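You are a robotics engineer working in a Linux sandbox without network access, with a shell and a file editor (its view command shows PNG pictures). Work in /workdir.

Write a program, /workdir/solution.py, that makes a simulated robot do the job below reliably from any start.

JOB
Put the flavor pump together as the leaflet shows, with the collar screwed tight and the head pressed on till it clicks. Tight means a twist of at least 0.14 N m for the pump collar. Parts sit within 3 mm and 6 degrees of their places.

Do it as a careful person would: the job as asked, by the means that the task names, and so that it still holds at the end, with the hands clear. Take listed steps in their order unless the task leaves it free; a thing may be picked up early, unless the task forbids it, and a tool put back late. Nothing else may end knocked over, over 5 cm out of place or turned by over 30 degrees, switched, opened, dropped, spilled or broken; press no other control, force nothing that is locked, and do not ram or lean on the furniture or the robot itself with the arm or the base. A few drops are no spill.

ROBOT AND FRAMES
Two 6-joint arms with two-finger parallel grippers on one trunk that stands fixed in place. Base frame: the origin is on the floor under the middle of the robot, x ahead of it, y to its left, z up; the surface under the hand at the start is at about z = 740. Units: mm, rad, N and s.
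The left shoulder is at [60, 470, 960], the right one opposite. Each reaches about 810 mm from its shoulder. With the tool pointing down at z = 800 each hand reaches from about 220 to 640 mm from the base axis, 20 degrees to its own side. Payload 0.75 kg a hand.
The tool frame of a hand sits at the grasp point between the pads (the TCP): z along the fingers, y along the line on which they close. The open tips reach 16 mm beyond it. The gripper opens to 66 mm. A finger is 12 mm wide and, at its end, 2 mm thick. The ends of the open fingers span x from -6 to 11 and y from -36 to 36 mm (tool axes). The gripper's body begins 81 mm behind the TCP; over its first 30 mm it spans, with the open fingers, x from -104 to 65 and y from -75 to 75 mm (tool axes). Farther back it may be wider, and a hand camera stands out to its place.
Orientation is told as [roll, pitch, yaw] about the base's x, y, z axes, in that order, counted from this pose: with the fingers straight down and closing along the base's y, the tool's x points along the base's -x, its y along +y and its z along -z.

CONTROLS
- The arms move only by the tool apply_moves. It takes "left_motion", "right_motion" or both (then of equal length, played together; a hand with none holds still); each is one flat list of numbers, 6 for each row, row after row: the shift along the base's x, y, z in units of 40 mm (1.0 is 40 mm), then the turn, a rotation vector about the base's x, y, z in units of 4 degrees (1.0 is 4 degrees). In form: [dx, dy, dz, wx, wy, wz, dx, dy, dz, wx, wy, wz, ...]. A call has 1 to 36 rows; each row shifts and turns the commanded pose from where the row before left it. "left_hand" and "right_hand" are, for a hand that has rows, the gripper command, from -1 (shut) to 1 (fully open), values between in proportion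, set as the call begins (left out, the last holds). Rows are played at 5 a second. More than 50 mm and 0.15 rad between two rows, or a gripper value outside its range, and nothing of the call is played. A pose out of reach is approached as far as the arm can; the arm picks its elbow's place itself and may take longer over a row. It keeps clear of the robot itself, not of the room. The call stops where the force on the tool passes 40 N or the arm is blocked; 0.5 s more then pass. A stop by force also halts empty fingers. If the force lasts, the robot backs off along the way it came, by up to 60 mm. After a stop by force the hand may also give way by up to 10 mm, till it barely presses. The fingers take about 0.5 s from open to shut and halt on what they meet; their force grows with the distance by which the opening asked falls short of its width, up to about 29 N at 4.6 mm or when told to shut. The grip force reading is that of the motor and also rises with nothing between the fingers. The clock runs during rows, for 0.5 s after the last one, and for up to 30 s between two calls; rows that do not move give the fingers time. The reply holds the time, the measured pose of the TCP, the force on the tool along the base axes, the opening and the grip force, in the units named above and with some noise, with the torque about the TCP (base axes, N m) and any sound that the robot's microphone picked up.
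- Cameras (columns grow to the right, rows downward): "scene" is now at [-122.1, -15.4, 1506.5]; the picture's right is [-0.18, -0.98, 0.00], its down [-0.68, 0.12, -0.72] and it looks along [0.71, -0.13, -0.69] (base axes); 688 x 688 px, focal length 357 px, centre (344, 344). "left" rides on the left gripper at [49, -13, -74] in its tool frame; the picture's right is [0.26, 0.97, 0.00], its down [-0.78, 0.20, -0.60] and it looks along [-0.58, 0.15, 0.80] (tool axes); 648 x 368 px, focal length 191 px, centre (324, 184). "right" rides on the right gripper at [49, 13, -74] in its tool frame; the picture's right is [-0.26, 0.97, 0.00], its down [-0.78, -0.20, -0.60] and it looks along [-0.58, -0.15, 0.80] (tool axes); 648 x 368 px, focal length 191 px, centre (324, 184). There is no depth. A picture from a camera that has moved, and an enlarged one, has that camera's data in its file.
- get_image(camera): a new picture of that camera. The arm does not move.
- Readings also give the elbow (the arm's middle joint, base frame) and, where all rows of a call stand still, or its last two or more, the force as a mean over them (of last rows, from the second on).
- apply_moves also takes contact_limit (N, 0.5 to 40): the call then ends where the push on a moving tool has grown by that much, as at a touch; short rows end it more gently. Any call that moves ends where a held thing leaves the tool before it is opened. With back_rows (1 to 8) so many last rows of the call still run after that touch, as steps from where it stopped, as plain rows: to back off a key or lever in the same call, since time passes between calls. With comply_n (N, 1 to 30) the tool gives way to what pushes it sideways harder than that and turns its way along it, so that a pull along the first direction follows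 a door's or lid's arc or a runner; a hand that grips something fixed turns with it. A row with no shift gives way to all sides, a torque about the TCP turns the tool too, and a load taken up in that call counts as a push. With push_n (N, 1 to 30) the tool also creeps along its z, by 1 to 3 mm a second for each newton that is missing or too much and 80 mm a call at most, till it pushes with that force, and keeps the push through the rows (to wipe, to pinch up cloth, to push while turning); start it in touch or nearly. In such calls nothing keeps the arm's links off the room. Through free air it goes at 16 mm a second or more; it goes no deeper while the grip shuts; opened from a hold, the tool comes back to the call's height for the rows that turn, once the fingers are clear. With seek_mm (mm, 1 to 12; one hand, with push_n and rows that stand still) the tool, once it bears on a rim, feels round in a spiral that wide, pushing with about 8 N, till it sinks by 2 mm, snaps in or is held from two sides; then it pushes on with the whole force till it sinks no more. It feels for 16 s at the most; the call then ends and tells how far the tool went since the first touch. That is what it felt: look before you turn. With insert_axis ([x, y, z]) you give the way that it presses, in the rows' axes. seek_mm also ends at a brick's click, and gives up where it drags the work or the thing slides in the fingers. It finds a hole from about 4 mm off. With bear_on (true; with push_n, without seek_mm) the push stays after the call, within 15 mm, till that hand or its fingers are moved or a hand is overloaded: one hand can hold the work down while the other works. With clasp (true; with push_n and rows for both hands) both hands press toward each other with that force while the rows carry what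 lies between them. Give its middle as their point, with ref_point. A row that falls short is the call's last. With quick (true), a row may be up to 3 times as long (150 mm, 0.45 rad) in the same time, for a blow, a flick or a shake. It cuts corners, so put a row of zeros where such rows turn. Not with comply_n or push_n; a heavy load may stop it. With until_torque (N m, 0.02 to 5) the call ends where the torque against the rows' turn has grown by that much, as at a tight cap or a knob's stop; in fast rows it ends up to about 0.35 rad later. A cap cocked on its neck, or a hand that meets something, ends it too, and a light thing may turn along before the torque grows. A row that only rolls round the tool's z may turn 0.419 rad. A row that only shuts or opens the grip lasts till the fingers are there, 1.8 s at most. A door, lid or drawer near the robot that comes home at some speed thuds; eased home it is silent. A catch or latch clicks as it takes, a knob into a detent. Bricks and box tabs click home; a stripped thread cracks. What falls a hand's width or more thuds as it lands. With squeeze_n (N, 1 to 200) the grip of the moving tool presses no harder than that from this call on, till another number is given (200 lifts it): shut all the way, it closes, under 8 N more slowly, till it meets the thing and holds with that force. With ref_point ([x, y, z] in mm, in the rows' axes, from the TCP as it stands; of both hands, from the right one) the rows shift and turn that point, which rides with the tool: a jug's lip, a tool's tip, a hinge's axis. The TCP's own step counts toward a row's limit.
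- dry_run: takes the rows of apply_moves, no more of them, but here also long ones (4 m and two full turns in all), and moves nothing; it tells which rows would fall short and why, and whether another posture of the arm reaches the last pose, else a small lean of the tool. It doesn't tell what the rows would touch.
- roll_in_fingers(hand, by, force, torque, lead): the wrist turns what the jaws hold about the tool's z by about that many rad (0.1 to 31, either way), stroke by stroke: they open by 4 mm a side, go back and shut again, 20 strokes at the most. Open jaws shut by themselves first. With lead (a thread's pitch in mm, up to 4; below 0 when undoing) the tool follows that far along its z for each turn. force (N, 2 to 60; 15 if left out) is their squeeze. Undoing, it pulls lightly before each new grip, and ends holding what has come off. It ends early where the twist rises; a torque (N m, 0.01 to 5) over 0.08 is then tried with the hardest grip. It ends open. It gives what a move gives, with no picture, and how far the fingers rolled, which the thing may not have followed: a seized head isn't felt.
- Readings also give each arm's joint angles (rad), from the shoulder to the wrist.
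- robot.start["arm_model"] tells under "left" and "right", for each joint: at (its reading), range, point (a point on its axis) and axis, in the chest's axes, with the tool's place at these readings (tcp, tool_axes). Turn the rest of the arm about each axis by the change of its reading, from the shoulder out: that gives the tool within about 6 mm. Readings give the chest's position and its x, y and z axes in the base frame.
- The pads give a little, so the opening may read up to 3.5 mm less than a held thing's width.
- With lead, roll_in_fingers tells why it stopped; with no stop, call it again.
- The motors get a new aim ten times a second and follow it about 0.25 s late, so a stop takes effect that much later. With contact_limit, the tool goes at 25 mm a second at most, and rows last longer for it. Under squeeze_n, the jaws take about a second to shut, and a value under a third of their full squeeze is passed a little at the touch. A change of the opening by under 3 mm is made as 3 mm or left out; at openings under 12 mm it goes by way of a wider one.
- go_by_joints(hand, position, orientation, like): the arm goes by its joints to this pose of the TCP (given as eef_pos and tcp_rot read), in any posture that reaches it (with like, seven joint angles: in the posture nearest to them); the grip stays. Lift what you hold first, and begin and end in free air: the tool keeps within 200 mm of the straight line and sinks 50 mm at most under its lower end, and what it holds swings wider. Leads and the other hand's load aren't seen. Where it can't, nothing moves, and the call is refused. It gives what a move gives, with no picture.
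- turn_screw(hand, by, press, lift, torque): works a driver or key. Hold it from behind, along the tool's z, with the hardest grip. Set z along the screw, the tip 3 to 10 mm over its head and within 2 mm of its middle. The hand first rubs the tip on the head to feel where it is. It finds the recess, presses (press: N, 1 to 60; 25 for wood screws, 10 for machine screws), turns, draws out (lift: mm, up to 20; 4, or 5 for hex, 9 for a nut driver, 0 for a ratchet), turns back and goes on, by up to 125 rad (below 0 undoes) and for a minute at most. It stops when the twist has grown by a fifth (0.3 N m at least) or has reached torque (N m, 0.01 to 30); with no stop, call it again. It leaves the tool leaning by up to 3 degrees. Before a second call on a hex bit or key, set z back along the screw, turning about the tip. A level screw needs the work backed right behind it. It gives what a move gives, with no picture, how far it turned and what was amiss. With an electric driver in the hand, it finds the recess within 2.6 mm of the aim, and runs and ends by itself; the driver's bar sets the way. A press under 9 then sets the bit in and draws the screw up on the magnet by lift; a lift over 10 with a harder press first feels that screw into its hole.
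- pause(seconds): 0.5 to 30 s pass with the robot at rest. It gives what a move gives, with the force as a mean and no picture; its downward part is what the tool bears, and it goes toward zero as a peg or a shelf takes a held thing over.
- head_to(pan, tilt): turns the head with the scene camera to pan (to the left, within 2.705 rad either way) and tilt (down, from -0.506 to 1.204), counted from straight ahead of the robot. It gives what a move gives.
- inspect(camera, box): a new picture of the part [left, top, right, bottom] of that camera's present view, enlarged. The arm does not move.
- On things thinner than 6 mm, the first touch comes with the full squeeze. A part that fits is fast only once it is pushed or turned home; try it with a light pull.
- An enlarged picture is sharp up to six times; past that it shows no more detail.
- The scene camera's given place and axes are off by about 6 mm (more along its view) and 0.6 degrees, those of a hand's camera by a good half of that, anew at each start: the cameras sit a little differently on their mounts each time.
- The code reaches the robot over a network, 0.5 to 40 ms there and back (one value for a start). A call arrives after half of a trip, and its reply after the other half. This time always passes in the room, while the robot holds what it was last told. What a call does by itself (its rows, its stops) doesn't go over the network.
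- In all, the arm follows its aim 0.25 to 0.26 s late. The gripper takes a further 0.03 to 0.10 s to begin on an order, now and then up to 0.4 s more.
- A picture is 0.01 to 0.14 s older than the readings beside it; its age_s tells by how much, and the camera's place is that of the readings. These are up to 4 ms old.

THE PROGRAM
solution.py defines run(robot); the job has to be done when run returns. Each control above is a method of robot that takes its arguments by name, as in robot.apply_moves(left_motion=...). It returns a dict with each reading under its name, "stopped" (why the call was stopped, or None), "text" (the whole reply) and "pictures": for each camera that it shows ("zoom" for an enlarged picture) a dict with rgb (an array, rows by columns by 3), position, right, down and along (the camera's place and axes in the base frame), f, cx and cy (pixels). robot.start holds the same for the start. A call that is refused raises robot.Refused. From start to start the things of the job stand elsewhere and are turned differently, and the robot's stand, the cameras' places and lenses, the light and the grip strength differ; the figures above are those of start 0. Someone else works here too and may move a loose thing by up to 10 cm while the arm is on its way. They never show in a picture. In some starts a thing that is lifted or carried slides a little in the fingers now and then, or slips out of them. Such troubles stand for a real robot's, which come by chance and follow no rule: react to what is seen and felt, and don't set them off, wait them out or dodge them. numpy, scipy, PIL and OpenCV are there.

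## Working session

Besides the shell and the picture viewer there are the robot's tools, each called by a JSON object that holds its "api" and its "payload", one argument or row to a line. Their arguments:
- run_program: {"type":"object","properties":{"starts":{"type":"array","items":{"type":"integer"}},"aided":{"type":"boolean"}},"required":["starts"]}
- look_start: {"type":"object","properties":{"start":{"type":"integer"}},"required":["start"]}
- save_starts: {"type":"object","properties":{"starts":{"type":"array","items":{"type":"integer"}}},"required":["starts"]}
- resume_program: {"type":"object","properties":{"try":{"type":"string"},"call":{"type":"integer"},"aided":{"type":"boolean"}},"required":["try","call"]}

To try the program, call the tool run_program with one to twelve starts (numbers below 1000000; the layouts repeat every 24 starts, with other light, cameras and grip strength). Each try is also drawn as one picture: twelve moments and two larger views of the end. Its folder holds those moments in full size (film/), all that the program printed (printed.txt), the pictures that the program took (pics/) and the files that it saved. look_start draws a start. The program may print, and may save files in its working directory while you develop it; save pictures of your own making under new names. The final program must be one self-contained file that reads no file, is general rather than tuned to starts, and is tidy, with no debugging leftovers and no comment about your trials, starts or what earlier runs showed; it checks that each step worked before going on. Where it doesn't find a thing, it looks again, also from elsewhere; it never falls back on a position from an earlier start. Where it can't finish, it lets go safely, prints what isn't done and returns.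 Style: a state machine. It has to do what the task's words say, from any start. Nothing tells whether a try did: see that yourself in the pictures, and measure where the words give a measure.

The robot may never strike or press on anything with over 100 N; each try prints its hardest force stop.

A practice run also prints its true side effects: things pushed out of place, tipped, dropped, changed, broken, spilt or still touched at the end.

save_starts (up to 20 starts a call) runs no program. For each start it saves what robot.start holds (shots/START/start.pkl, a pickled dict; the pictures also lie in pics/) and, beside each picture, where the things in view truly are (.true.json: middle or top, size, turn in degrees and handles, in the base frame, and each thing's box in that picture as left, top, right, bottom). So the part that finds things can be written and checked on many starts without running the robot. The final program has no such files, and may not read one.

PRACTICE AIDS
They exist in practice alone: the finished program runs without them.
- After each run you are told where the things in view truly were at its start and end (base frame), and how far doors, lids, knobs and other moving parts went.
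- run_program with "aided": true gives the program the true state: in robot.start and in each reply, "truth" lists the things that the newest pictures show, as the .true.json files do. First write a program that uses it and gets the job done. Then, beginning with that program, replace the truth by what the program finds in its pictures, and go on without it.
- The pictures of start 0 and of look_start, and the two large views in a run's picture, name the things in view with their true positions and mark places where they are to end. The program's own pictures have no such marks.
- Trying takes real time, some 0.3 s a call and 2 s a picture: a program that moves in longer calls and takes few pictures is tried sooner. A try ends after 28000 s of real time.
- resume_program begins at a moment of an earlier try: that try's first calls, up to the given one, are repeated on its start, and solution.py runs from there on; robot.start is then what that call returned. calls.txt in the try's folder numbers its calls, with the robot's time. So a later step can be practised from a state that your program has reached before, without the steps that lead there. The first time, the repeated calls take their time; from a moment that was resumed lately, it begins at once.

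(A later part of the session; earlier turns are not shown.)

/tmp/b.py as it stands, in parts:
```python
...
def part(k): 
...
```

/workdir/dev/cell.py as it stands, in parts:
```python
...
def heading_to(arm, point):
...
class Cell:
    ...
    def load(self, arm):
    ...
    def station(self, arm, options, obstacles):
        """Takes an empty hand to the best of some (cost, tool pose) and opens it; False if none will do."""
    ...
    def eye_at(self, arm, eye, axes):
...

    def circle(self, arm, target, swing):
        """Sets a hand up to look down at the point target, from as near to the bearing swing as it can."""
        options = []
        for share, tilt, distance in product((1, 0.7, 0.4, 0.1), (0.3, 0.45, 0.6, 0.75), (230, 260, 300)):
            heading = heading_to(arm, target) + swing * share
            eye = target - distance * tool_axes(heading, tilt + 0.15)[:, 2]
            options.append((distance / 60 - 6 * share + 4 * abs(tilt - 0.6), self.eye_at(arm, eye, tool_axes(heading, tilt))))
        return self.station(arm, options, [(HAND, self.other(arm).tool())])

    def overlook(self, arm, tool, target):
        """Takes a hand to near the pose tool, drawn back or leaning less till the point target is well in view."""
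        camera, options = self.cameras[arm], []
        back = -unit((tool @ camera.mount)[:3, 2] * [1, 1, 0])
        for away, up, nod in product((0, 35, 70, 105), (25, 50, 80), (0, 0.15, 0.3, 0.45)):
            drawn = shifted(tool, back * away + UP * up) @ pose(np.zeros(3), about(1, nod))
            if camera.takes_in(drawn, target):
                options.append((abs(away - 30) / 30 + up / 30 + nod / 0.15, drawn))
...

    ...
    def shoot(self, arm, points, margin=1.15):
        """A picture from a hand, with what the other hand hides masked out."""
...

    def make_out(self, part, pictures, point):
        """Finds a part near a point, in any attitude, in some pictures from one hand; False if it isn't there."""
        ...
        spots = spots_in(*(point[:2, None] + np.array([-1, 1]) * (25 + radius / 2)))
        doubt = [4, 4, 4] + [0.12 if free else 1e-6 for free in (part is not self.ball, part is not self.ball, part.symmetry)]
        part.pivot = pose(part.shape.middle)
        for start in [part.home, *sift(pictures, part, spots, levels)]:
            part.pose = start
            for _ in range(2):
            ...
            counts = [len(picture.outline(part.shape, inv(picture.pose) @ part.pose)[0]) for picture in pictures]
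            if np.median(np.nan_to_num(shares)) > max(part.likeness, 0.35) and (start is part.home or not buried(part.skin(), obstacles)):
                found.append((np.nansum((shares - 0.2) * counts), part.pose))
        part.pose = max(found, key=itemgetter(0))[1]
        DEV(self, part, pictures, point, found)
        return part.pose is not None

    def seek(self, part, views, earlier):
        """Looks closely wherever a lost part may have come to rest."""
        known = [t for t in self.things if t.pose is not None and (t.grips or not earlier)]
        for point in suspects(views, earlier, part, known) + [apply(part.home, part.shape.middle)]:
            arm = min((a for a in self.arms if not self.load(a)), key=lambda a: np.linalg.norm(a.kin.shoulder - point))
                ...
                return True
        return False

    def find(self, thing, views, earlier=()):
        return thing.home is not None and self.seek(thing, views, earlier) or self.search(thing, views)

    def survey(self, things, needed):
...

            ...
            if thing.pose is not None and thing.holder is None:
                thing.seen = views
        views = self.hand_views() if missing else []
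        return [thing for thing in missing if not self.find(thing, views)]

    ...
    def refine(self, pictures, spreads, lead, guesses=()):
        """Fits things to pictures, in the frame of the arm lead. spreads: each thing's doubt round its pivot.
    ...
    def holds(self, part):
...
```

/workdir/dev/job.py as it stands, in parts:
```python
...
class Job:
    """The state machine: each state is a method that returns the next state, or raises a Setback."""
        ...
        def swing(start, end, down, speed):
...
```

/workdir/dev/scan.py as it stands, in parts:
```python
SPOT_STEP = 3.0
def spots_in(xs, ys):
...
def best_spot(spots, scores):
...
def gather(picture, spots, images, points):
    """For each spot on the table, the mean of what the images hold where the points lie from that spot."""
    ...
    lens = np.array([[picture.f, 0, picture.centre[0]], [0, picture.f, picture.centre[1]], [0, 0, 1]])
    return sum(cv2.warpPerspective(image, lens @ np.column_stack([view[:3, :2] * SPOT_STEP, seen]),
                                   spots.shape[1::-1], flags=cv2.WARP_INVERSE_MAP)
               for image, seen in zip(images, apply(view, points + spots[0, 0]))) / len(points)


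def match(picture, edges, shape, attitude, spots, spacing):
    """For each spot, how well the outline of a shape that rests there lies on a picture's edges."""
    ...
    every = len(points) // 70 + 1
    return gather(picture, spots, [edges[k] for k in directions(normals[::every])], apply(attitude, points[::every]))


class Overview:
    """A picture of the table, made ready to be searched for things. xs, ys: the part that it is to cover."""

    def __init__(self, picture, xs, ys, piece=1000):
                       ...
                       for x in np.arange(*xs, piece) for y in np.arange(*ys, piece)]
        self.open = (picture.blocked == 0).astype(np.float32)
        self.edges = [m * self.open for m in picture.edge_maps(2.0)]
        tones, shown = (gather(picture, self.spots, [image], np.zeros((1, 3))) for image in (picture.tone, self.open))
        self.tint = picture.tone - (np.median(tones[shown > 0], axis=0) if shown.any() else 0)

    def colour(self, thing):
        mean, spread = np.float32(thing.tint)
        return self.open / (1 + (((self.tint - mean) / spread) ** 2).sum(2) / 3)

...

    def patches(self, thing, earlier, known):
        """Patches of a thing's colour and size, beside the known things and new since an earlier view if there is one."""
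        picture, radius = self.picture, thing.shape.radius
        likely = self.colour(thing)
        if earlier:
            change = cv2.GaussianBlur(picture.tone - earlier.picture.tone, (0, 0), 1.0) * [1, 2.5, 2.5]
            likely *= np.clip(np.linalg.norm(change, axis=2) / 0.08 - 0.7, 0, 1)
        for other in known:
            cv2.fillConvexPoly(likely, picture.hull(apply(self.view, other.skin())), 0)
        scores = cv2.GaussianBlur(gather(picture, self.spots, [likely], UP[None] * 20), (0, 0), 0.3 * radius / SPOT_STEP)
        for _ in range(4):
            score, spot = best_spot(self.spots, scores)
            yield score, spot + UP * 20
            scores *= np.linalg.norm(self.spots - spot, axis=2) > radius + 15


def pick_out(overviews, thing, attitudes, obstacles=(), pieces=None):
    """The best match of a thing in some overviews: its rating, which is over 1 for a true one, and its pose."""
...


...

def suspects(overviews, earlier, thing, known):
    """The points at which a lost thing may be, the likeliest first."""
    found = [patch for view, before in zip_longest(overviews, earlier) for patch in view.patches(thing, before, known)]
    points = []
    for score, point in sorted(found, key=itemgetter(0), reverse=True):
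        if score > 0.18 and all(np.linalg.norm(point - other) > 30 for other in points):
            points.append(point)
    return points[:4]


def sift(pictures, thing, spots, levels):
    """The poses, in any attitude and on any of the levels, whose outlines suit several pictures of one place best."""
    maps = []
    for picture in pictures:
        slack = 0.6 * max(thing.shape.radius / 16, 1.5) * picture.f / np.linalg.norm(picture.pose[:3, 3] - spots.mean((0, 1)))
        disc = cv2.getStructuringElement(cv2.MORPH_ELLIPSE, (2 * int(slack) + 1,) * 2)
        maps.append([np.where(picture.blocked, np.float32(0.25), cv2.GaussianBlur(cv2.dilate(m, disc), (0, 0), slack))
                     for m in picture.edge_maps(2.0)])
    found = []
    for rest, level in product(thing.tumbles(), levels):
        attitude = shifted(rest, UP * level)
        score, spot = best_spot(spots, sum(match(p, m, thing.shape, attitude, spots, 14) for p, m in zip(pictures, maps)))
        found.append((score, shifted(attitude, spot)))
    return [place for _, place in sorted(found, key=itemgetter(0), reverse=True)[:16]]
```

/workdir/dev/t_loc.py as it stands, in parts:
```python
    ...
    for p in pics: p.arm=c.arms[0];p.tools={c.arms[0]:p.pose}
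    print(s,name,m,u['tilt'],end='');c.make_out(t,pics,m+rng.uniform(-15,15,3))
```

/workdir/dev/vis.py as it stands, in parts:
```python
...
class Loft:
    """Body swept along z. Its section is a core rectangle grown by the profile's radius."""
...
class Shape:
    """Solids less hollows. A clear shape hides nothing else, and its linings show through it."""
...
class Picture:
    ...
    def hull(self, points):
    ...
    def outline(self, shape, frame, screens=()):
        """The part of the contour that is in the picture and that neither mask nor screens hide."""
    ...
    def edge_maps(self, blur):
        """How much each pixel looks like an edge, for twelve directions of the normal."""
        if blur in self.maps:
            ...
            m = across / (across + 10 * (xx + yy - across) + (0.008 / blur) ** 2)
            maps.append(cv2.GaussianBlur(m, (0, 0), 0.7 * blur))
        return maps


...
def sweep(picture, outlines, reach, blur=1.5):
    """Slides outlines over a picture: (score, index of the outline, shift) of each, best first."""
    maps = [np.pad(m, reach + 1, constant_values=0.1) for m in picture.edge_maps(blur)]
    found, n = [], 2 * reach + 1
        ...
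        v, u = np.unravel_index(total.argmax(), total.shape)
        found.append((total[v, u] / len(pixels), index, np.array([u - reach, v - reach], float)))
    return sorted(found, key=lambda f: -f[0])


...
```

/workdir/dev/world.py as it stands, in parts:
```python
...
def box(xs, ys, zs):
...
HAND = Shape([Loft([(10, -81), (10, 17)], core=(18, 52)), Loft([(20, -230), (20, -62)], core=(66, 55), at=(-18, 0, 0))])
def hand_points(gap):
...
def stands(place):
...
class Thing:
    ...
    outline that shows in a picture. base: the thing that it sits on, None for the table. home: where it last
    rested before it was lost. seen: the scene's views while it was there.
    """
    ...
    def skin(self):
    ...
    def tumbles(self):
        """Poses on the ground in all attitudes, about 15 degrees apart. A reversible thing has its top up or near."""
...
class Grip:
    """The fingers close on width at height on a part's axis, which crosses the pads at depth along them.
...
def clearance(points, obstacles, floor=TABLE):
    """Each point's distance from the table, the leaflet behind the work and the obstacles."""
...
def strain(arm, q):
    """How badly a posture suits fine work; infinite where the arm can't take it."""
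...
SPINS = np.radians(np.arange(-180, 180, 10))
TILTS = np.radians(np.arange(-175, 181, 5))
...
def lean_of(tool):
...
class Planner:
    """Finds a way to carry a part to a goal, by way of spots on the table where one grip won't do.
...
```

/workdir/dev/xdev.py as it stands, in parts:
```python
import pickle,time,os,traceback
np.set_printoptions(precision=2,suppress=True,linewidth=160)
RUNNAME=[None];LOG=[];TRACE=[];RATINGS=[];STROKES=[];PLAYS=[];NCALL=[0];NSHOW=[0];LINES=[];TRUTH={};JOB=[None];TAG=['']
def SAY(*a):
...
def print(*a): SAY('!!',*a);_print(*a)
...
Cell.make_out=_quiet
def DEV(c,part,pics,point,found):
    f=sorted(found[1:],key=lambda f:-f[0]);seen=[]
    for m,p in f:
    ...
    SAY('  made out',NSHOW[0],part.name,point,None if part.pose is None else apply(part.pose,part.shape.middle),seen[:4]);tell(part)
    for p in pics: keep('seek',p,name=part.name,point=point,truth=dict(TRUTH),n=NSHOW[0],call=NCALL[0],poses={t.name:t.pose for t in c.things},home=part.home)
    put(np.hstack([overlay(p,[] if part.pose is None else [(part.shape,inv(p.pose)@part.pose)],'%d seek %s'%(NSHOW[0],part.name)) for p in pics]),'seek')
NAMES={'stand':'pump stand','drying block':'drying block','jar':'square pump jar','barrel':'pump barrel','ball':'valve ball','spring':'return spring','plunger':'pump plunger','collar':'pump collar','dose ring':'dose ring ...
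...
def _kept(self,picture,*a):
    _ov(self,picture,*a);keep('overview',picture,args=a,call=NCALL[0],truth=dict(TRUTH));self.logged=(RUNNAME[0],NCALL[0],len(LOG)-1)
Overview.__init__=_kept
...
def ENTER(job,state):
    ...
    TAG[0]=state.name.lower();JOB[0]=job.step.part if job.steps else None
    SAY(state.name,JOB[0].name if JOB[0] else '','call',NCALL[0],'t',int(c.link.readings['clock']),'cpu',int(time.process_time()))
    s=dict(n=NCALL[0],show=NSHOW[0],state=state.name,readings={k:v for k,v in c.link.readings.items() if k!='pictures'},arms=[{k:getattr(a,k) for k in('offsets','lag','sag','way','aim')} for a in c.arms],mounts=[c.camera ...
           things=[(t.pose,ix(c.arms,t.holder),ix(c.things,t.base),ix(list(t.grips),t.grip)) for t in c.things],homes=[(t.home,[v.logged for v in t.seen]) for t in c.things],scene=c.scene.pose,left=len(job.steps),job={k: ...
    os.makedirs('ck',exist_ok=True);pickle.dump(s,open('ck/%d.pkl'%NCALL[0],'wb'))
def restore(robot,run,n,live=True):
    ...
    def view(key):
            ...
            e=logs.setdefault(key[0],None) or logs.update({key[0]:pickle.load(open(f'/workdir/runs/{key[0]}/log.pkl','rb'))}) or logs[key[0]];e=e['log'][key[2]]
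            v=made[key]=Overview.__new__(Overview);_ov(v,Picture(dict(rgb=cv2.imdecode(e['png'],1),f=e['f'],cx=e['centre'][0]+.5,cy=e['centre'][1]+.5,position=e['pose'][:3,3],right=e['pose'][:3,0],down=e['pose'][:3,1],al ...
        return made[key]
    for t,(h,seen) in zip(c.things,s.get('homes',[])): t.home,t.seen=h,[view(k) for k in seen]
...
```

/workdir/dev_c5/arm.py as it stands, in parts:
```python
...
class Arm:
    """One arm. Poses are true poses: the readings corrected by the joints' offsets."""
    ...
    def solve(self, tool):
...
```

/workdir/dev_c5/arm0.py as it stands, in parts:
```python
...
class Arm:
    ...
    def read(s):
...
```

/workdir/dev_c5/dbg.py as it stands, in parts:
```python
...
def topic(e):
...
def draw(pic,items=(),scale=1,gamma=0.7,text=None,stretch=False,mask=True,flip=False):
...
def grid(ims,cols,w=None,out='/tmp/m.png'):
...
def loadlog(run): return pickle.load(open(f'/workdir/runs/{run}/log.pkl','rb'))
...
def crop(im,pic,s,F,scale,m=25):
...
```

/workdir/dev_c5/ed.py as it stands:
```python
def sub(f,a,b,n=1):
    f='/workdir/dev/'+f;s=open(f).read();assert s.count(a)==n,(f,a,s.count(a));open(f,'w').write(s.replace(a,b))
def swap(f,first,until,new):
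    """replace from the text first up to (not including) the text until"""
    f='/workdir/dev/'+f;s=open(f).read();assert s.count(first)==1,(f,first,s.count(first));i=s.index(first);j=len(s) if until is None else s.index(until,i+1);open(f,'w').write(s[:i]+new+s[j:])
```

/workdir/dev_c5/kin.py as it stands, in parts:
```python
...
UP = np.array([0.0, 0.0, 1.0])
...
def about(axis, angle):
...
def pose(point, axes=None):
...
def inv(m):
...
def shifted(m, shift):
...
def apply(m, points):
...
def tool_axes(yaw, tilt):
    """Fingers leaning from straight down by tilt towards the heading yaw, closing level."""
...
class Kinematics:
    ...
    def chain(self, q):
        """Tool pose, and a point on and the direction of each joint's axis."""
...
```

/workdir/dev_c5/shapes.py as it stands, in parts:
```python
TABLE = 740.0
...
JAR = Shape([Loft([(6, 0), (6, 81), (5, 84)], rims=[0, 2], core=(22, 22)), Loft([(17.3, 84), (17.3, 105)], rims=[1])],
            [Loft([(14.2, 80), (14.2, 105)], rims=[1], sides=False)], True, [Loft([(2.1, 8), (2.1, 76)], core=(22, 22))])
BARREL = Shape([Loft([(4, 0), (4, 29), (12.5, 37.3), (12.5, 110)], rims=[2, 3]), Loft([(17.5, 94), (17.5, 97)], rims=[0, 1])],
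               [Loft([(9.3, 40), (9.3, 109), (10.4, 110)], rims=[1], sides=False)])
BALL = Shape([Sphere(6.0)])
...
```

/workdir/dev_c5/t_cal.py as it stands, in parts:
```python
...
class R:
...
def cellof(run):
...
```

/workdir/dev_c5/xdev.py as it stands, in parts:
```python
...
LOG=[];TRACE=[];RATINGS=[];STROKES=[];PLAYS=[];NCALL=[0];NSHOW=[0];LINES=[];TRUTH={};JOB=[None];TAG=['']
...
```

```bash
cd /workdir/dev; cat > /tmp/e1.py <<'E'
exec(open('/workdir/dev/ed.py').read())
sub('vis.py','''        """How much each pixel looks like an edge, for twelve directions of the normal."""''','''        """How much each pixel looks like an edge, from 0 to 255, for twelve directions of the normal."""''')
sub('vis.py','''            maps.append(cv2.GaussianBlur(m, (0, 0), 0.7 * blur))''','''            maps.append(cv2.convertScaleAbs(cv2.GaussianBlur(m, (0, 0), 0.7 * blur), alpha=255))''')
sub('vis.py','constant_values=0.1)','constant_values=25)')
sub('vis.py','total[v, u] / len(pixels), index','total[v, u] / (255 * len(pixels)), index')
sub('scan.py','''    return sum(cv2.warpPerspective(image, lens @ np.column_stack([view[:3, :2] * SPOT_STEP, seen]),
                                   spots.shape[1::-1], flags=cv2.WARP_INVERSE_MAP)
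               for image, seen in zip(images, apply(view, points + spots[0, 0]))) / len(points)
''','''    return np.mean([cv2.warpPerspective(image, lens @ np.column_stack([view[:3, :2] * SPOT_STEP, seen]),
                                        spots.shape[1::-1], flags=cv2.WARP_INVERSE_MAP)
                    for image, seen in zip(images, apply(view, points + spots[0, 0]))], axis=0, dtype=np.float32)
''')
sub('scan.py','apply(attitude, points[::every]))\n','apply(attitude, points[::every])) / 255\n')
sub('scan.py','self.open = (picture.blocked == 0).astype(np.float32)','self.open = 1 - picture.blocked')
sub('scan.py','''        self.tint = picture.tone - (np.median(tones[shown > 0], axis=0) if shown.any() else 0)
''','''        self.table = np.median(tones[shown > 0], axis=0) if shown.any() else 0
''')
sub('scan.py','(((self.tint - mean) / spread)','(((self.picture.tone - self.table - mean) / spread)')
swap('scan.py','    def patches(self','def pick_out','''    def patches(self, thing, earlier, known):
        """Patches of a lost thing's colour and size, beside the known things and new since the earlier tones, if any."""
        picture, likely = self.picture, self.colour(thing)
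        if earlier is not None:
            change = cv2.GaussianBlur(picture.tone - earlier, (0, 0), 1.0) * np.float32([1, 2.5, 2.5])
            likely *= np.clip(np.linalg.norm(change, axis=2) / 0.08 - 0.7, 0, 1)
        for other in known:
            cv2.fillConvexPoly(likely, picture.hull(apply(self.view, other.skin())), 0)
        scores = gather(picture, self.spots, [likely], UP[None] * 20)
        scores = cv2.GaussianBlur(scores, (0, 0), 0.3 * thing.shape.radius / SPOT_STEP)
        for _ in range(4):
            score, spot = best_spot(self.spots, scores)
            yield score, Ray(spot + UP * 20, picture.pose[:3, 3])
            scores *= np.linalg.norm(self.spots - spot, axis=2) > thing.shape.radius + 15


''')
sub('scan.py','''class Overview:
''','''class Ray:
    """The line from a point to an eye above it."""

    def __init__(self, point, eye):
        self.point, self.slope = point, (eye - point) / (eye - point)[2]

    def at(self, height):
        """Its point at a height over the table."""
        return self.point + self.slope * (TABLE + height - self.point[2])


class Overview:
''')
swap('scan.py','def suspects(',None,'''def suspects(overviews, earlier, thing, known):
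    """The rays on which a lost thing may be, the likeliest first."""
    found = [patch for view, tones in zip_longest(overviews, earlier) for patch in view.patches(thing, tones, known)]
    rays = []
    for score, ray in sorted(found, key=itemgetter(0), reverse=True):
        if score > 0.18 and all(np.linalg.norm(ray.point - other.point) > 30 for other in rays):
            rays.append(ray)
    return rays[:4]


def sift(pictures, thing, ray, levels):
    """The poses near a ray, in any attitude and on any of the levels, whose outlines suit several pictures best."""
    maps, radius = [], thing.shape.radius
    for picture in pictures:
        slack = 0.6 * max(radius / 16, 1.5) * picture.f / np.linalg.norm(picture.pose[:3, 3] - ray.point)
        disc = cv2.getStructuringElement(cv2.MORPH_ELLIPSE, (2 * int(slack) + 1,) * 2)
        maps.append([np.where(picture.blocked, np.uint8(64), cv2.GaussianBlur(cv2.dilate(m, disc), (0, 0), slack))
                     for m in picture.edge_maps(2.0)])
    found = []
    for rest, level in product(thing.tumbles(), levels):
        attitude = shifted(rest, UP * level)
        middle = ray.at(apply(attitude, thing.shape.middle)[2])
        spots = spots_in(*(middle[:2, None] + np.array([-1, 1]) * (25 + radius / 2)))
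        score, spot = best_spot(spots, sum(match(p, m, thing.shape, attitude, spots, 14) for p, m in zip(pictures, maps)))
        found.append((score, shifted(attitude, spot)))
    return [place for _, place in sorted(found, key=itemgetter(0), reverse=True)[:16]]
''')
sub('world.py',"seen: the scene's views while it was there.","seen: the tones of the scene's views while it was there.")
sub('cell.py',"                thing.seen = views\n","                thing.seen = [view.picture.tone for view in views]\n")
swap('cell.py','    def make_out(','        doubt = [4, 4, 4]','''    def make_out(self, part, pictures, ray):
        """Finds a part near a ray, in any attitude, in some pictures from one hand; False if it isn't there."""
        radius, obstacles, found = part.shape.radius, self.obstacles(), [(0.0, None)]
        stretch = np.linspace(ray.at(20), ray.at(30 + radius), 4) * [1, 1, 0] + UP * (TABLE + 20)
        raised = clearance(stretch, [(t.shape, t.pose) for t in (self.stand, self.block) if t.pose is not None], 0).min() < 35
        levels = np.linspace(0, 33, int(130 / radius) + 1) if raised else [0]
''')
sub('cell.py','sift(pictures, part, spots, levels)','sift(pictures, part, ray, levels)')
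sub('cell.py','DEV(self, part, pictures, point, found)','DEV(self, part, pictures, ray, found)')
swap('cell.py','        for point in suspects(','        return False\n\n    def find','''        for ray in suspects(views, earlier, part, known) + [Ray(*apply(part.home, part.shape.middle) + [0 * UP, UP])]:
            arm = min((a for a in self.arms if not self.load(a)), key=lambda a: np.linalg.norm(a.kin.shoulder - ray.point))
            self.rest(self.other(arm))
            square = np.array(box((-1, 1), (-1, 1), (0,))) * (25 + part.shape.radius)
            region = np.vstack([ray.at(20) + square, ray.at(30 + part.shape.radius) + square])
            pictures = [self.shoot(arm, region, 1.0) for swing in (-0.9, 0, 0.9) if self.circle(arm, region.mean(0), swing)]
            if len(pictures) > 1 and self.make_out(part, pictures, ray):
                return True
''')
swap('cell.py','    def circle(','    def overlook','''    def circle(self, arm, target, swing):
        """Sets a hand up, too high to touch a lost part, to look down at the point target from about the bearing swing."""
        options = []
        for share, tilt, distance in product((1, 0.7, 0.4, 0.1), (0.3, 0.45, 0.6, 0.75), (260, 300, 340)):
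            heading = heading_to(arm, target) + swing * share
            tool = self.eye_at(arm, target - distance * tool_axes(heading, tilt + 0.15)[:, 2], tool_axes(heading, tilt))
            if tool[2, 3] > TABLE + 190:
                options.append((distance / 60 - 6 * share + 4 * abs(tilt - 0.6), tool))
        return self.station(arm, options, [(HAND, self.other(arm).tool())])

''')
sub('xdev.py',"def DEV(c,part,pics,point,found):\n","def DEV(c,part,pics,ray,found):\n    point=ray.point\n")
sub('xdev.py',"point=point,truth","point=point,slope=ray.slope,truth")
sub('xdev.py',"self.logged=(RUNNAME[0],NCALL[0],len(LOG)-1)","LOGGED[id(picture.tone)]=(RUNNAME[0],NCALL[0],len(LOG)-1)")
sub('xdev.py',"RUNNAME=[None];","RUNNAME=[None];LOGGED={};")
sub('xdev.py',"[v.logged for v in t.seen]","[LOGGED[id(v)] for v in t.seen]")
swap('xdev.py',"            v=made[key]=Overview","        return made[key]","""            v=made[key]=Picture(dict(rgb=cv2.imdecode(e['png'],1),f=e['f'],cx=e['centre'][0]+.5,cy=e['centre'][1]+.5,position=e['pose'][:3,3],right=e['pose'][:3,0],down=e['pose'][:3,1],along=e['pose'][:3,2])).tone;LOGGED[id(v)]=key
""")
sub('xdev.py',"'cpu',int(time.process_time()))","'cpu',int(time.process_time()),'MB',resource.getrusage(0).ru_maxrss//1024)")
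sub('xdev.py',"import pickle,time,os,traceback","import pickle,time,os,traceback,resource")
E
python3 /tmp/e1.py
cat > t_seek.py <<'E'
exec(open('/workdir/dev/t_cal.py').read())
def cases(pat):
    for d in sorted(glob.glob('/workdir/runs/'+pat)):
        run=os.path.basename(d)
        if not os.path.exists(d+'/log.pkl'): continue
        L=[e for e in loadlog(run)['log'] if e['tag']=='seek']
        for n in sorted({e['n'] for e in L}): yield run,n,[e for e in L if e['n']==n]
def setup(run,es):
    c=cellof(run);e=es[0];t=next(t for t in c.things if t.name==e['name'])
    for o in c.things: o.pose=e['poses'][o.name]
    got=t.pose;t.pose=None;t.home=e['home'];pics=[topic(e) for e in es]
    for p in pics: p.arm=c.arms[0];p.tools={c.arms[0]:p.pose}
    ray=Ray(e['point'],e['point']+e['slope'] if 'slope' in e else np.array([-122,-15,1506.]))
    return c,t,pics,ray,got,e['truth'].get(NAMES[t.name])
def DEV(c,part,pics,ray,found):
    f=sorted(found[1:],key=lambda f:-f[0]);seen=[]
    for m,p in f:
        k=(int(m),int(np.degrees(np.arccos(min(p[2,2],1)))),int(np.degrees(np.arctan2(p[1,2],p[0,2]))),int(np.degrees(np.arctan2(p[2,1],-p[2,0]))%90))
        if not any(abs(k[1]-s[1])+abs(k[2]-s[2])*(k[1]>8)<10 for s in seen): seen.append(k)
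    sh=None if part.pose is None else c.refine(pics,{part:[1e-3]*6},c.arms[0])[part][1]
    print('  ',None if part.pose is None else apply(part.pose,part.shape.middle).round(),sh,seen[:3],flush=True)
if __name__=='__main__':
    k,m=int(sys.argv[2]),int(sys.argv[3])
    for i,(run,n,es) in enumerate(cases(sys.argv[1])):
        if i%m!=k: continue
        c,t,pics,ray,got,u=setup(run,es);print(run[4:],n,t.name,ray.point[:2].round(),u and (u['centre'],u['tilt']),end='');c.make_out(t,pics,ray)
E
(OMP_NUM_THREADS=1 timeout 560 python3 t_seek.py '029*' 0 2 > /tmp/a0.txt 2>&1 &); OMP_NUM_THREADS=1 timeout 560 python3 t_seek.py '029*' 1 2 > /tmp/a1.txt 2>&1; sort /tmp/a0.txt /tmp/a1.txt
```

```text
start100 1 jar [719. 189.] ([688.0, 181.0, 792.0], 0)   [690. 182. 792.] [0.52 0.5  0.51] [(158, 0, -80, 4)]
start100 4 jar [690. 182.] ([687.0, 185.0, 792.0], 0)   [689. 187. 791.] [0.43 0.49 0.5 ] [(124, 0, -114, 37)]
start100 7 jar [719. 177.] ([692.0, 187.0, 768.0], 90)   [693. 188. 767.] [0.53 0.52 0.61] [(154, 88, 18, 0), (116, 90, -161, 0), (83, 95, 75, 78)]
start101 2 jar [443.  90.] ([460.0, 104.0, 768.0], 90)   [459. 100. 767.] [0.56 0.56 0.51] [(152, 89, 153, 0), (133, 89, -26, 89)]
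start101 3 cup [449. 222.] ([468.0, 223.0, 766.0], 0)   [469. 218. 766.] [0.64 0.59 0.63] [(178, 0, 22, 7)]
start101 6 jar [416.  23.] ([424.0, 29.0, 768.0], 90)   [422.  25. 768.] [0.66 0.44 0.57] [(189, 89, -165, 1), (158, 89, 15, 89)]
start101 9 jar [530.  50.] ([482.0, 52.0, 768.0], 90)   [480.  48. 767.] [0.66 0.58 0.66] [(154, 89, -176, 0), (144, 90, 3, 89)]
start102 12 jar [530.  90.] ([527.0, 85.0, 768.0], 90)   [524.  87. 767.] [0.54 0.52 0.52] [(146, 90, 155, 0), (116, 90, -24, 89)]
start102 15 jar [554.  98.] ([502.0, 90.0, 792.0], 0)   [498.  92. 792.] [0.47 0.38 0.54] [(106, 0, 13, 45)]
start102 2 jar [635. -10.] ([511.0, 86.0, 768.0], 90)   None None []
start102 3 jar [557.   5.] ([511.0, 86.0, 768.0], 90)   None None []
start102 4 jar [566.  98.] ([511.0, 86.0, 768.0], 90)   [514.  68. 767.] [0.43 0.54 0.44] [(88, 88, -69, 0)]
start102 5 jar [668.  90.] ([511.0, 86.0, 768.0], 90)   None None []
start102 6 jar [527.  90.] ([511.0, 86.0, 768.0], 90)   [507.  88. 767.] [0.49 0.46 0.59] [(131, 89, 110, 87), (120, 90, -69, 1), (32, 151, -175, 7)]
start102 9 jar [602.  62.] ([561.0, 64.0, 768.0], 90)   [557.  67. 767.] [0.4  0.52 0.6 ] [(106, 90, 153, 0), (100, 88, -26, 89)]
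start103 10 jar [624. -46.] ([532.0, -8.0, 822.0], 0)   None None []
start103 11 jar [629.  14.] ([532.0, -22.0, 823.0], 4)   None None []
start103 12 jar [635. -28.] ([529.0, 0.0, 822.0], 0)   None None []
start103 2 jar [629.  11.] ([535.0, -21.0, 823.0], 7)   None None []
start103 3 jar [629. -22.] ([531.0, 9.0, 822.0], 0)   None None []
start103 4 jar [623.  26.] ([529.0, -12.0, 823.0], 0)   None None []
start103 5 jar [542.  32.] ([529.0, -12.0, 822.0], 0)   None None []
start103 6 jar [676.   5.] ([529.0, -12.0, 822.0], 0)   None None []
start103 7 jar [624. -40.] ([531.0, -1.0, 822.0], 0)   [674.   3. 798.] [0.35 0.32 0.44] [(58, 151, -178, 3)]
start103 8 jar [626.  20.] ([530.0, -17.0, 823.0], 2)   None None []
start103 9 jar [676.   5.] ([529.0, -16.0, 822.0], 0)   None None []
start107 5 jar [524.  90.] ([495.0, 96.0, 768.0], 90)   [504.  72. 767.] [0.53 0.45 0.58] [(140, 89, -89, 89), (138, 90, 90, 0)]
```

```bash
cd /workdir/dev; cat > /tmp/v1.py <<'E'
__name__='x'
exec(open('/workdir/dev/t_seek.py').read())
ims=[]
for run,n,es in cases('029*'):
    if (run[9:],n) in (('107',5),('102',9),('101',9)):
        c,t,pics,ray,got,u=setup(run,es)
        for p in pics:
            F=inv(p.pose)@got
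            ims.append(crop(draw(p,[],2,gamma=1,stretch=1,mask=False),p,JAR,F,2,25))
grid(ims,3,480)
E
python3 /tmp/v1.py
```

```text
(no output)
```

View /tmp/m.png

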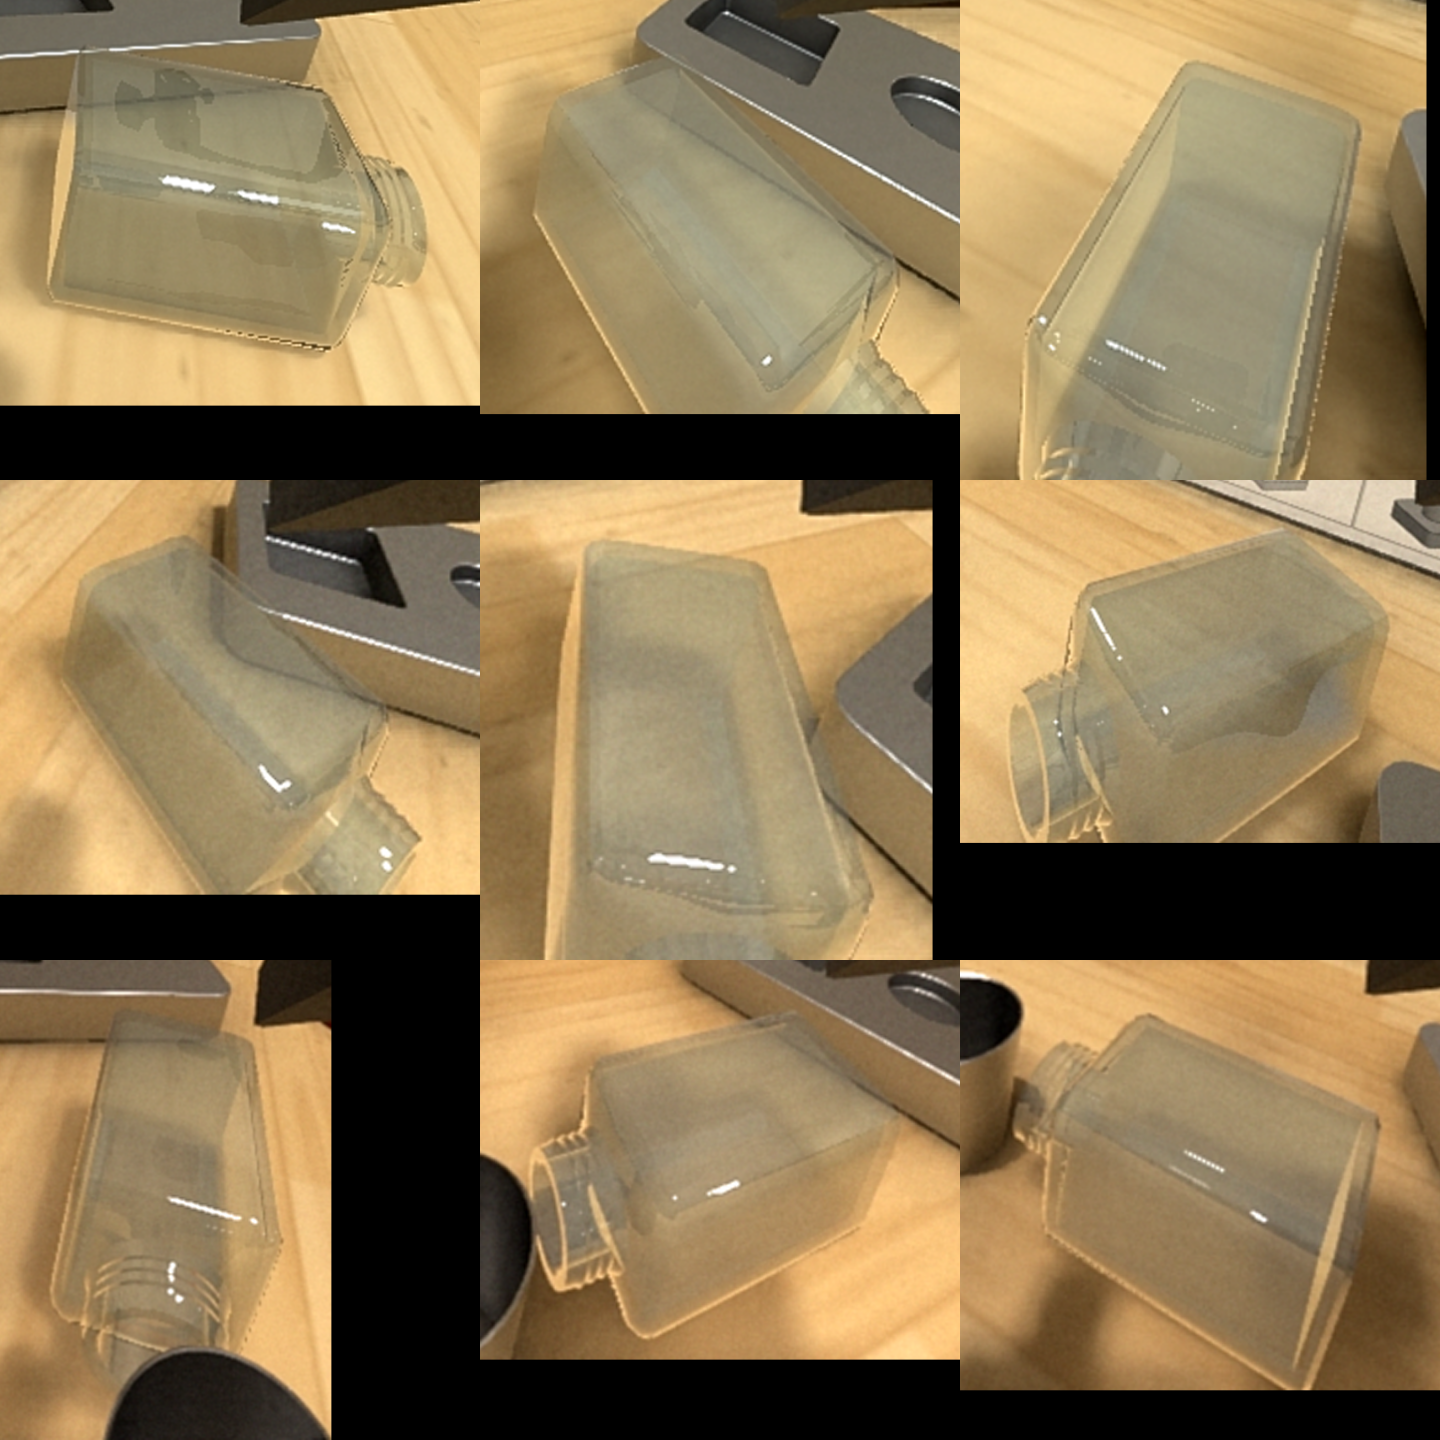

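```bash
cd /workdir/dev; cat > t_flip.py <<'E'
__name__='x'
exec(open('/workdir/dev/t_seek.py').read())
body=Loft([(6, 0), (6, 81), (5, 84)], rims=[0, 2], core=(22, 22));neck=Loft([(17.3, 84), (17.3, 105)], rims=[1]);bore=Loft([(14.2, 80), (14.2, 105)], rims=[1], sides=False);lin=Loft([(2.1, 8), (2.1, 76)], core=(22, 22))
V={'old':JAR,
 'bore':Shape([body,neck],[bore],True,[lin,Loft([(14.2,86),(14.2,105)])]),
 'rims':Shape([body,neck],[bore],True,[lin,Loft([(14.2,86),(14.2,105)],rims=[1]),Loft([(17.3,104),(17.3,105)],rims=[1],sides=False)]),
 'ridges':Shape([body,Loft([(17.3, 84),(18,89),(18,92.5),(18,96),(17.3,99), (17.3, 105)], rims=[1,2,3,5])],[bore],True,[lin,Loft([(14.2,86),(14.2,105)])]),
}
FL=pose([0,0,84],about(0,np.pi))
for run,n,es in cases('029*'):
    c,t,pics,ray,got,u=setup(run,es)
    if t.name!='jar' or got is None or abs(got[2,2])>.3: continue
    print(run[9:],n,end=' ')
    for k,s in V.items():
        t.shape=s;t.pivot=pose(s.middle);r=[]
        for p0 in(got,got@FL):
            t.pose=p0
            for _ in range(2): t.pose,sh=c.refine(pics,{t:[4,4,4,.12,.12,.12]},c.arms[0])[t]
            cn=[len(p.outline(s,inv(p.pose)@t.pose)[0]) for p in pics];r.append(int(np.nansum((sh-.2)*cn)))
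        print(k,r,end=' ',flush=True)
    print()
E
OMP_NUM_THREADS=1 timeout 560 python3 t_flip.py
```

```text
100 7 old [154, 116] bore [157, 115] rims [174, 112] ridges [160, 105] 
101 2 old [151, 134] bore [152, 129] rims [193, 108] ridges [153, 132] 
101 6 old [188, 156] bore [189, 151] rims [213, 139] ridges [205, 146] 
101 9 old [153, 144] bore [152, 141] rims [157, 123] ridges [159, 142] 
102 6 old [129, 116] bore [132, 114] rims [163, 107] ridges [138, 115] 
102 9 old [107, 98] bore [106, 95] rims [119, 56] ridges [111, 99] 
102 12 old [145, 111] bore [147, 112] rims [187, 99] ridges [145, 111] 
107 5 old [137, 139] bore [138, 138] rims [164, 124] ridges [143, 133] 
107 9 old [193, 180] bore [192, 172] rims [204, 167] ridges [200, 172] 
```

```bash
cd /workdir/dev; cat > /tmp/e2.py <<'E'
exec(open('/workdir/dev/ed.py').read())
sub('shapes.py','''            [Loft([(14.2, 80), (14.2, 105)], rims=[1], sides=False)], True, [Loft([(2.1, 8), (2.1, 76)], core=(22, 22))])''',
'''            [Loft([(14.2, 80), (14.2, 105)], rims=[1], sides=False)], True,
            [Loft([(2.1, 8), (2.1, 76)], core=(22, 22)), Loft([(14.2, 86), (14.2, 105)], rims=[1]),
             Loft([(17.3, 104), (17.3, 105)], rims=[1], sides=False)])''')
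sub('scan.py','''    """The line from a point to an eye above it."""

    def __init__(self, point, eye):
        self.point, self.slope = point, (eye - point) / (eye - point)[2]
''','''    """The line that rises from a point along a way."""

    def __init__(self, point, way=UP):
        self.point, self.slope = point, way / way[2]
''')
sub('scan.py','Ray(spot + UP * 20, picture.pose[:3, 3])','Ray(spot + UP * 20, picture.pose[:3, 3] - spot - UP * 20)')
sub('t_seek.py',"Ray(e['point'],e['point']+e['slope'] if 'slope' in e else np.array([-122,-15,1506.]))","Ray(e['point'],e['slope'] if 'slope' in e else np.array([-122,-15,1506.])-e['point'])")
sub('t_loc.py',"c.make_out(t,pics,m+rng.uniform(-15,15,3))","c.make_out(t,pics,Ray(m+rng.uniform(-15,15,3)));print('      ',None if t.pose is None else c.refine(pics,{t:[1e-3]*6},c.arms[0])[t][1])")
sub('cell.py','part.shape.radius, self.obstacles(), [(0.0, None)]','part.shape.radius, self.obstacles(part), [(0.0, None)]')
sub('cell.py','max(part.likeness, 0.35) and','min(part.likeness + 0.12, 0.5) and')
swap('cell.py','    def seek(','    def find(','''    def look_round(self, part, ray):
        """Looks from several sides for a part near a ray; False if it isn't there."""
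        arm = min((a for a in self.arms if not self.load(a)), key=lambda a: np.linalg.norm(a.kin.shoulder - ray.point))
        self.rest(self.other(arm))
        square = np.array(box((-1, 1), (-1, 1), (0,))) * (25 + part.shape.radius)
        region = np.vstack([ray.at(20) + square, ray.at(30 + part.shape.radius) + square])
        pictures = [self.shoot(arm, region, 1.0) for swing in (-0.9, 0, 0.9) if self.circle(arm, region.mean(0), swing)]
        return len(pictures) > 1 and self.make_out(part, pictures, ray)

    def seek(self, part, views, earlier):
        """Looks closely wherever a lost part may have come to rest, and once more at a part that has fallen over."""
        known = [t for t in self.things if t.pose is not None and (t.grips or not earlier)]
        for ray in suspects(views, earlier, part, known) + [Ray(apply(part.home, part.shape.middle))]:
            if self.look_round(part, ray) and (stands(part.pose) or self.look_round(part, Ray(apply(part.pose, part.shape.middle)))):
                return True
        return False

''')
E
python3 /tmp/e2.py
cat > t_plan.py <<'E'
exec(open('/workdir/dev/t_cal.py').read())
def jobat(run,n):
    s=pickle.load(open(f'/workdir/runs/{run}/ck/{n}.pkl','rb'));r=R();r.start={**pickle.load(open(f'/workdir/runs/{run}/start.pkl','rb')),**s['readings']}
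    _a=Arm.anchor;Arm.anchor=lambda self:None;job=Job(r);Arm.anchor=_a;c=job.cell
    for a,d,m in zip(c.arms,s['arms'],s['mounts']): a.__dict__.update(d);c.cameras[a].mount=m
    at=lambda l,i:None if i is None else l[i]
    for t,(p,h,b,g) in zip(c.things,s['things']): t.pose,t.holder,t.base,t.grip=p,at(c.arms,h),at(c.things,b),at(t.grips,g)
    job.steps=job.steps[len(job.steps)-s['left']:];return job
E
python3 - <<'E'
exec(open('/workdir/dev/t_plan.py').read())
job=jobat('029_start100',158);c=job.cell;p=c.jar
for t in c.things: print(t.name,t.pose[:3,3])
print(p.pose)
P=Planner(c.arms,p,c.obstacles(p));h=P.holds(p.pose)
for a in(0,1):
  for g in range(len(p.grips)):
    k=np.argwhere(np.isfinite(h[a,g]));print(a,g,[(int(np.degrees(TILTS[i])),int(np.degrees(SPINS[j])),round(h[a,g,i,j],1)) for i,j in k][:30])
E
```

```text
stand [506.6  -15.65 740.  ]
drying block [ 598.18 -302.98  740.  ]
collar [497.31 252.44 740.  ]
head [ 356.44 -235.85  740.  ]
dose ring [ 568.01 -156.34  740.  ]
jar [643.1  171.87 765.63]
cup [435.65 163.36 740.  ]
barrel [ 621.46 -236.97  746.  ]
ball [ 574.89 -368.99  770.  ]
spring [ 604.83 -284.12  762.  ]
plunger [ 589.86 -326.55  763.  ]
[[  0.02  -0.31   0.95 643.1 ]
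 [  0.01   0.95   0.31 171.87]
 [ -1.     0.01   0.02 765.63]
 [  0.     0.     0.     1.  ]]
0 0 []
0 1 []
1 0 []
1 1 []
```

```bash
cd /workdir/dev; python3 - <<'E'
exec(open('/workdir/dev/t_plan.py').read())
job=jobat('029_start100',158);c=job.cell;p=c.jar;arm=c.arms[0];ob=c.obstacles(p)
for g in (Grip(55,56,4),Grip(28,56,4)):
  for t in range(120,165,5):
    for sp in (0,):
        local=g.tool(np.radians(sp),np.radians(t));tool=p.pose@local;pts=hand_points(g.opening)
        print(g.height,t,sp,round(lean_of(tool)),tool[:3,2],'strain',[round(strain(arm,arm.solve(shifted(tool,UP*u))),1) for u in(0,50)],arm.solve(tool),'room',clearance(apply(tool,pts),ob).min().round(1),'self',p.shape.distance(apply(local,pts)).min().round(1))
E
```

```text
55 120 0 31 [ 0.49  0.17 -0.86] strain [inf, inf] None room 9.1 self 5.0
55 125 0 36 [ 0.56  0.19 -0.81] strain [inf, inf] None room 8.7 self 5.0
55 130 0 41 [ 0.62  0.21 -0.75] strain [inf, inf] None room 8.3 self 5.0
55 135 0 46 [ 0.68  0.23 -0.69] strain [inf, inf] [ 0.59  1.31  0.49 -0.8   0.93  1.23] room 8.1 self 5.0
55 140 0 51 [ 0.74  0.25 -0.63] strain [inf, inf] [ 0.6   1.28  0.61 -0.96  0.87  1.39] room 8.0 self 5.0
55 145 0 56 [ 0.79  0.26 -0.56] strain [inf, inf] [ 0.62  1.27  0.68 -1.12  0.84  1.54] room 7.9 self 5.0
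55 150 0 61 [ 0.83  0.28 -0.48] strain [inf, inf] [ 0.63  1.27  0.72 -1.28  0.84  1.69] room 0.6 self 5.0
55 155 0 66 [ 0.87  0.29 -0.4 ] strain [inf, inf] [ 0.64  1.29  0.75 -1.43  0.86  1.82] room -7.1 self 5.0
55 160 0 71 [ 0.9   0.3  -0.32] strain [inf, inf] [ 0.65  1.31  0.75 -1.56  0.89  1.93] room -14.6 self 5.0
28 120 0 31 [ 0.49  0.17 -0.86] strain [inf, inf] None room 13.3 self 5.0
28 125 0 36 [ 0.56  0.19 -0.81] strain [inf, inf] [ 0.59  1.26  0.53 -0.6   1.01  1.11] room 13.7 self 5.0
28 130 0 41 [ 0.62  0.21 -0.75] strain [inf, inf] [ 0.61  1.21  0.66 -0.74  0.92  1.24] room 14.2 self 5.0
28 135 0 46 [ 0.68  0.23 -0.69] strain [inf, np.float64(11.1)] [ 0.62  1.19  0.75 -0.89  0.87  1.39] room 14.8 self 5.0
28 140 0 51 [ 0.74  0.25 -0.63] strain [inf, np.float64(7.2)] [ 0.64  1.18  0.81 -1.05  0.84  1.53] room 15.5 self 5.0
28 145 0 56 [ 0.79  0.26 -0.56] strain [inf, np.float64(5.5)] [ 0.66  1.18  0.86 -1.2   0.83  1.68] room 8.0 self 5.0
28 150 0 61 [ 0.83  0.28 -0.48] strain [inf, np.float64(5.0)] [ 0.67  1.2   0.89 -1.35  0.85  1.82] room 0.1 self 5.0
28 155 0 66 [ 0.87  0.29 -0.4 ] strain [inf, np.float64(5.1)] [ 0.68  1.22  0.91 -1.48  0.88  1.94] room -7.6 self 5.0
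28 160 0 71 [ 0.9   0.3  -0.32] strain [inf, inf] [ 0.69  1.24  0.91 -1.6   0.92  2.04] room -15.1 self 5.0
```

```bash
cd /workdir/dev; python3 - <<'E'
exec(open('/workdir/dev/t_plan.py').read())
job=jobat('029_start107',198);c=job.cell;print(c.arms[0].kin.limits,c.arms[1].kin.limits,c.arms[0].offsets,c.arms[0].kin.hand,c.arms[0].kin.upper,c.arms[0].kin.fore)
L=loadlog('029_start107')
for p in L['plays']:
    if 198<p['n']<206: print(p['n'],p['side'],p['rows'],p['tool'][:3,3].round(),p['tool'][:3,2],p['q'],c.arms[1].kin.chain(p['q'])[1][3].round(),p['aim'],[l[:400] for l in p['text'].split('\n') if 'stop' in l or 'heard' in l or 'reach' in l])
# closest wrist/hand to the base axis in all good plays
import glob
best=[]
for d in glob.glob('/workdir/runs/028*')+glob.glob('/workdir/runs/029*'):
    if not os.path.exists(d+'/log.pkl'): continue
    for p in loadlog(os.path.basename(d))['plays']:
        a=c.arms[p['side']=='right'];w=a.kin.chain(p['q'])[1][3];best.append((np.hypot(*w[:2]),*w.round(),*p['tool'][:3,3].round(),'out of reach' in p['text'],d[-8:]))
best.sort();last=None
for b in best[:400]:
    if last is None or abs(b[0]-last)>4 or b[7]: print(np.array(b[:7]),b[7:]);last=b[0]
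E
```

```text
[[-3.05  3.05]
 [-1.82  1.22]
 [ 0.03  3.11]
 [-3.05  3.05]
 [-1.83  2.2 ]
 [-3.05  3.05]] [[-3.05  3.05]
 [-1.82  1.22]
 [ 0.03  3.11]
 [-3.05  3.05]
 [-1.83  2.2 ]
 [-3.05  3.05]] [ 0.   -0.   -0.    0.01 -0.05  0.04] 199.68367484599236 305.8837360828457 300.08153891900787
199 right 24 [266. -34. 844.] [ 0.63  0.03 -0.78] [ 1.39  0.54  1.72 -0.87  0.95 -1.17] [139. -40. 997.] [ 1.39  0.52  1.71 -0.88  0.95 -1.17] []
200 right 2 [266. -34. 844.] [ 0.63  0.03 -0.78] [ 1.39  0.54  1.72 -0.88  0.95 -1.17] [139. -40. 997.] [ 1.39  0.52  1.71 -0.88  0.95 -1.17] []
203 right 4 [268. -10. 826.] [ 0.62  0.03 -0.78] [ 1.39  0.63  1.61 -0.86  0.96 -1.19] [141. -16. 980.] [ 1.39  0.61  1.6  -0.86  0.96 -1.18] []
[ 142.22  141.    -15.   1008.    267.     -7.    854.  ] (False, 'start107')
[146.26 141.   -39.   995.   268.   -35.   842.  ] (False, 'start107')
[170.38 170.     3.   960.   304.     3.   817.  ] (False, '_start74')
[176.05 176.     3.   959.   304.    51.   817.  ] (False, '_start77')
[ 187.49  185.    -32.   1062.    297.    -20.    898.  ] (False, 'start107')
[196.2 196.   -4.  940.  330.   -3.  797. ] (False, '_start74')
[ 200.22  200.    -17.   1067.    260.     41.    887.  ] (False, '_start74')
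[205.12 205.    -5.   942.   339.    -2.   799.  ] (False, '_start74')
[209.14 209.     9.   916.   341.    55.   775.  ] (False, '_start75')
[213.47 213.     1.   937.   341.    53.   796.  ] (False, '_start77')
[218.26 216.   -31.   945.   360.     8.   817.  ] (False, 'start101')
[223.86 217.    55.   972.   331.    55.   811.  ] (False, '_start83')
[227.89 226.   -29.   909.   370.    10.   781.  ] (False, 'start101')
[ 231.97  211.     97.   1258.    226.     91.   1060.  ] (False, '_start78')
[236. 235.  26. 902. 340. 110. 771.] (False, '_start81')
[ 240.05  232.    -62.   1068.    303.    -17.    889.  ] (False, '_start74')
[246.19 246.    16.   972.   394.    25.   843.  ] (False, 'start101')
[ 251.57  249.    -37.    926.    359.   -100.    776.  ] (False, '_start80')
[255.6 255.    8.  977.  398.   56.  849. ] (False, '_start83')
[ 259.91  256.    -48.    922.    361.   -108.    768.  ] (False, '_start74')
[264.13 264.    -2.   957.   331.    -2.   772.  ] (False, 'start107')
[268.72 241.   119.   988.   332.   113.   813.  ] (False, '_start81')
[273.29 246.   120.   973.   340.   115.   800.  ] (False, '_start81')
[277.37 249.   121.   946.   341.   119.   771.  ] (False, '_start81')
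[ 285.01  272.     86.   1002.    336.     59.    818.  ] (False, '_start75')
[289.37 277.    84.   957.   342.    58.   772.  ] (False, '_start75')
[ 294.59  292.    -40.   1095.    387.    -57.    923.  ] (False, '_start74')
```

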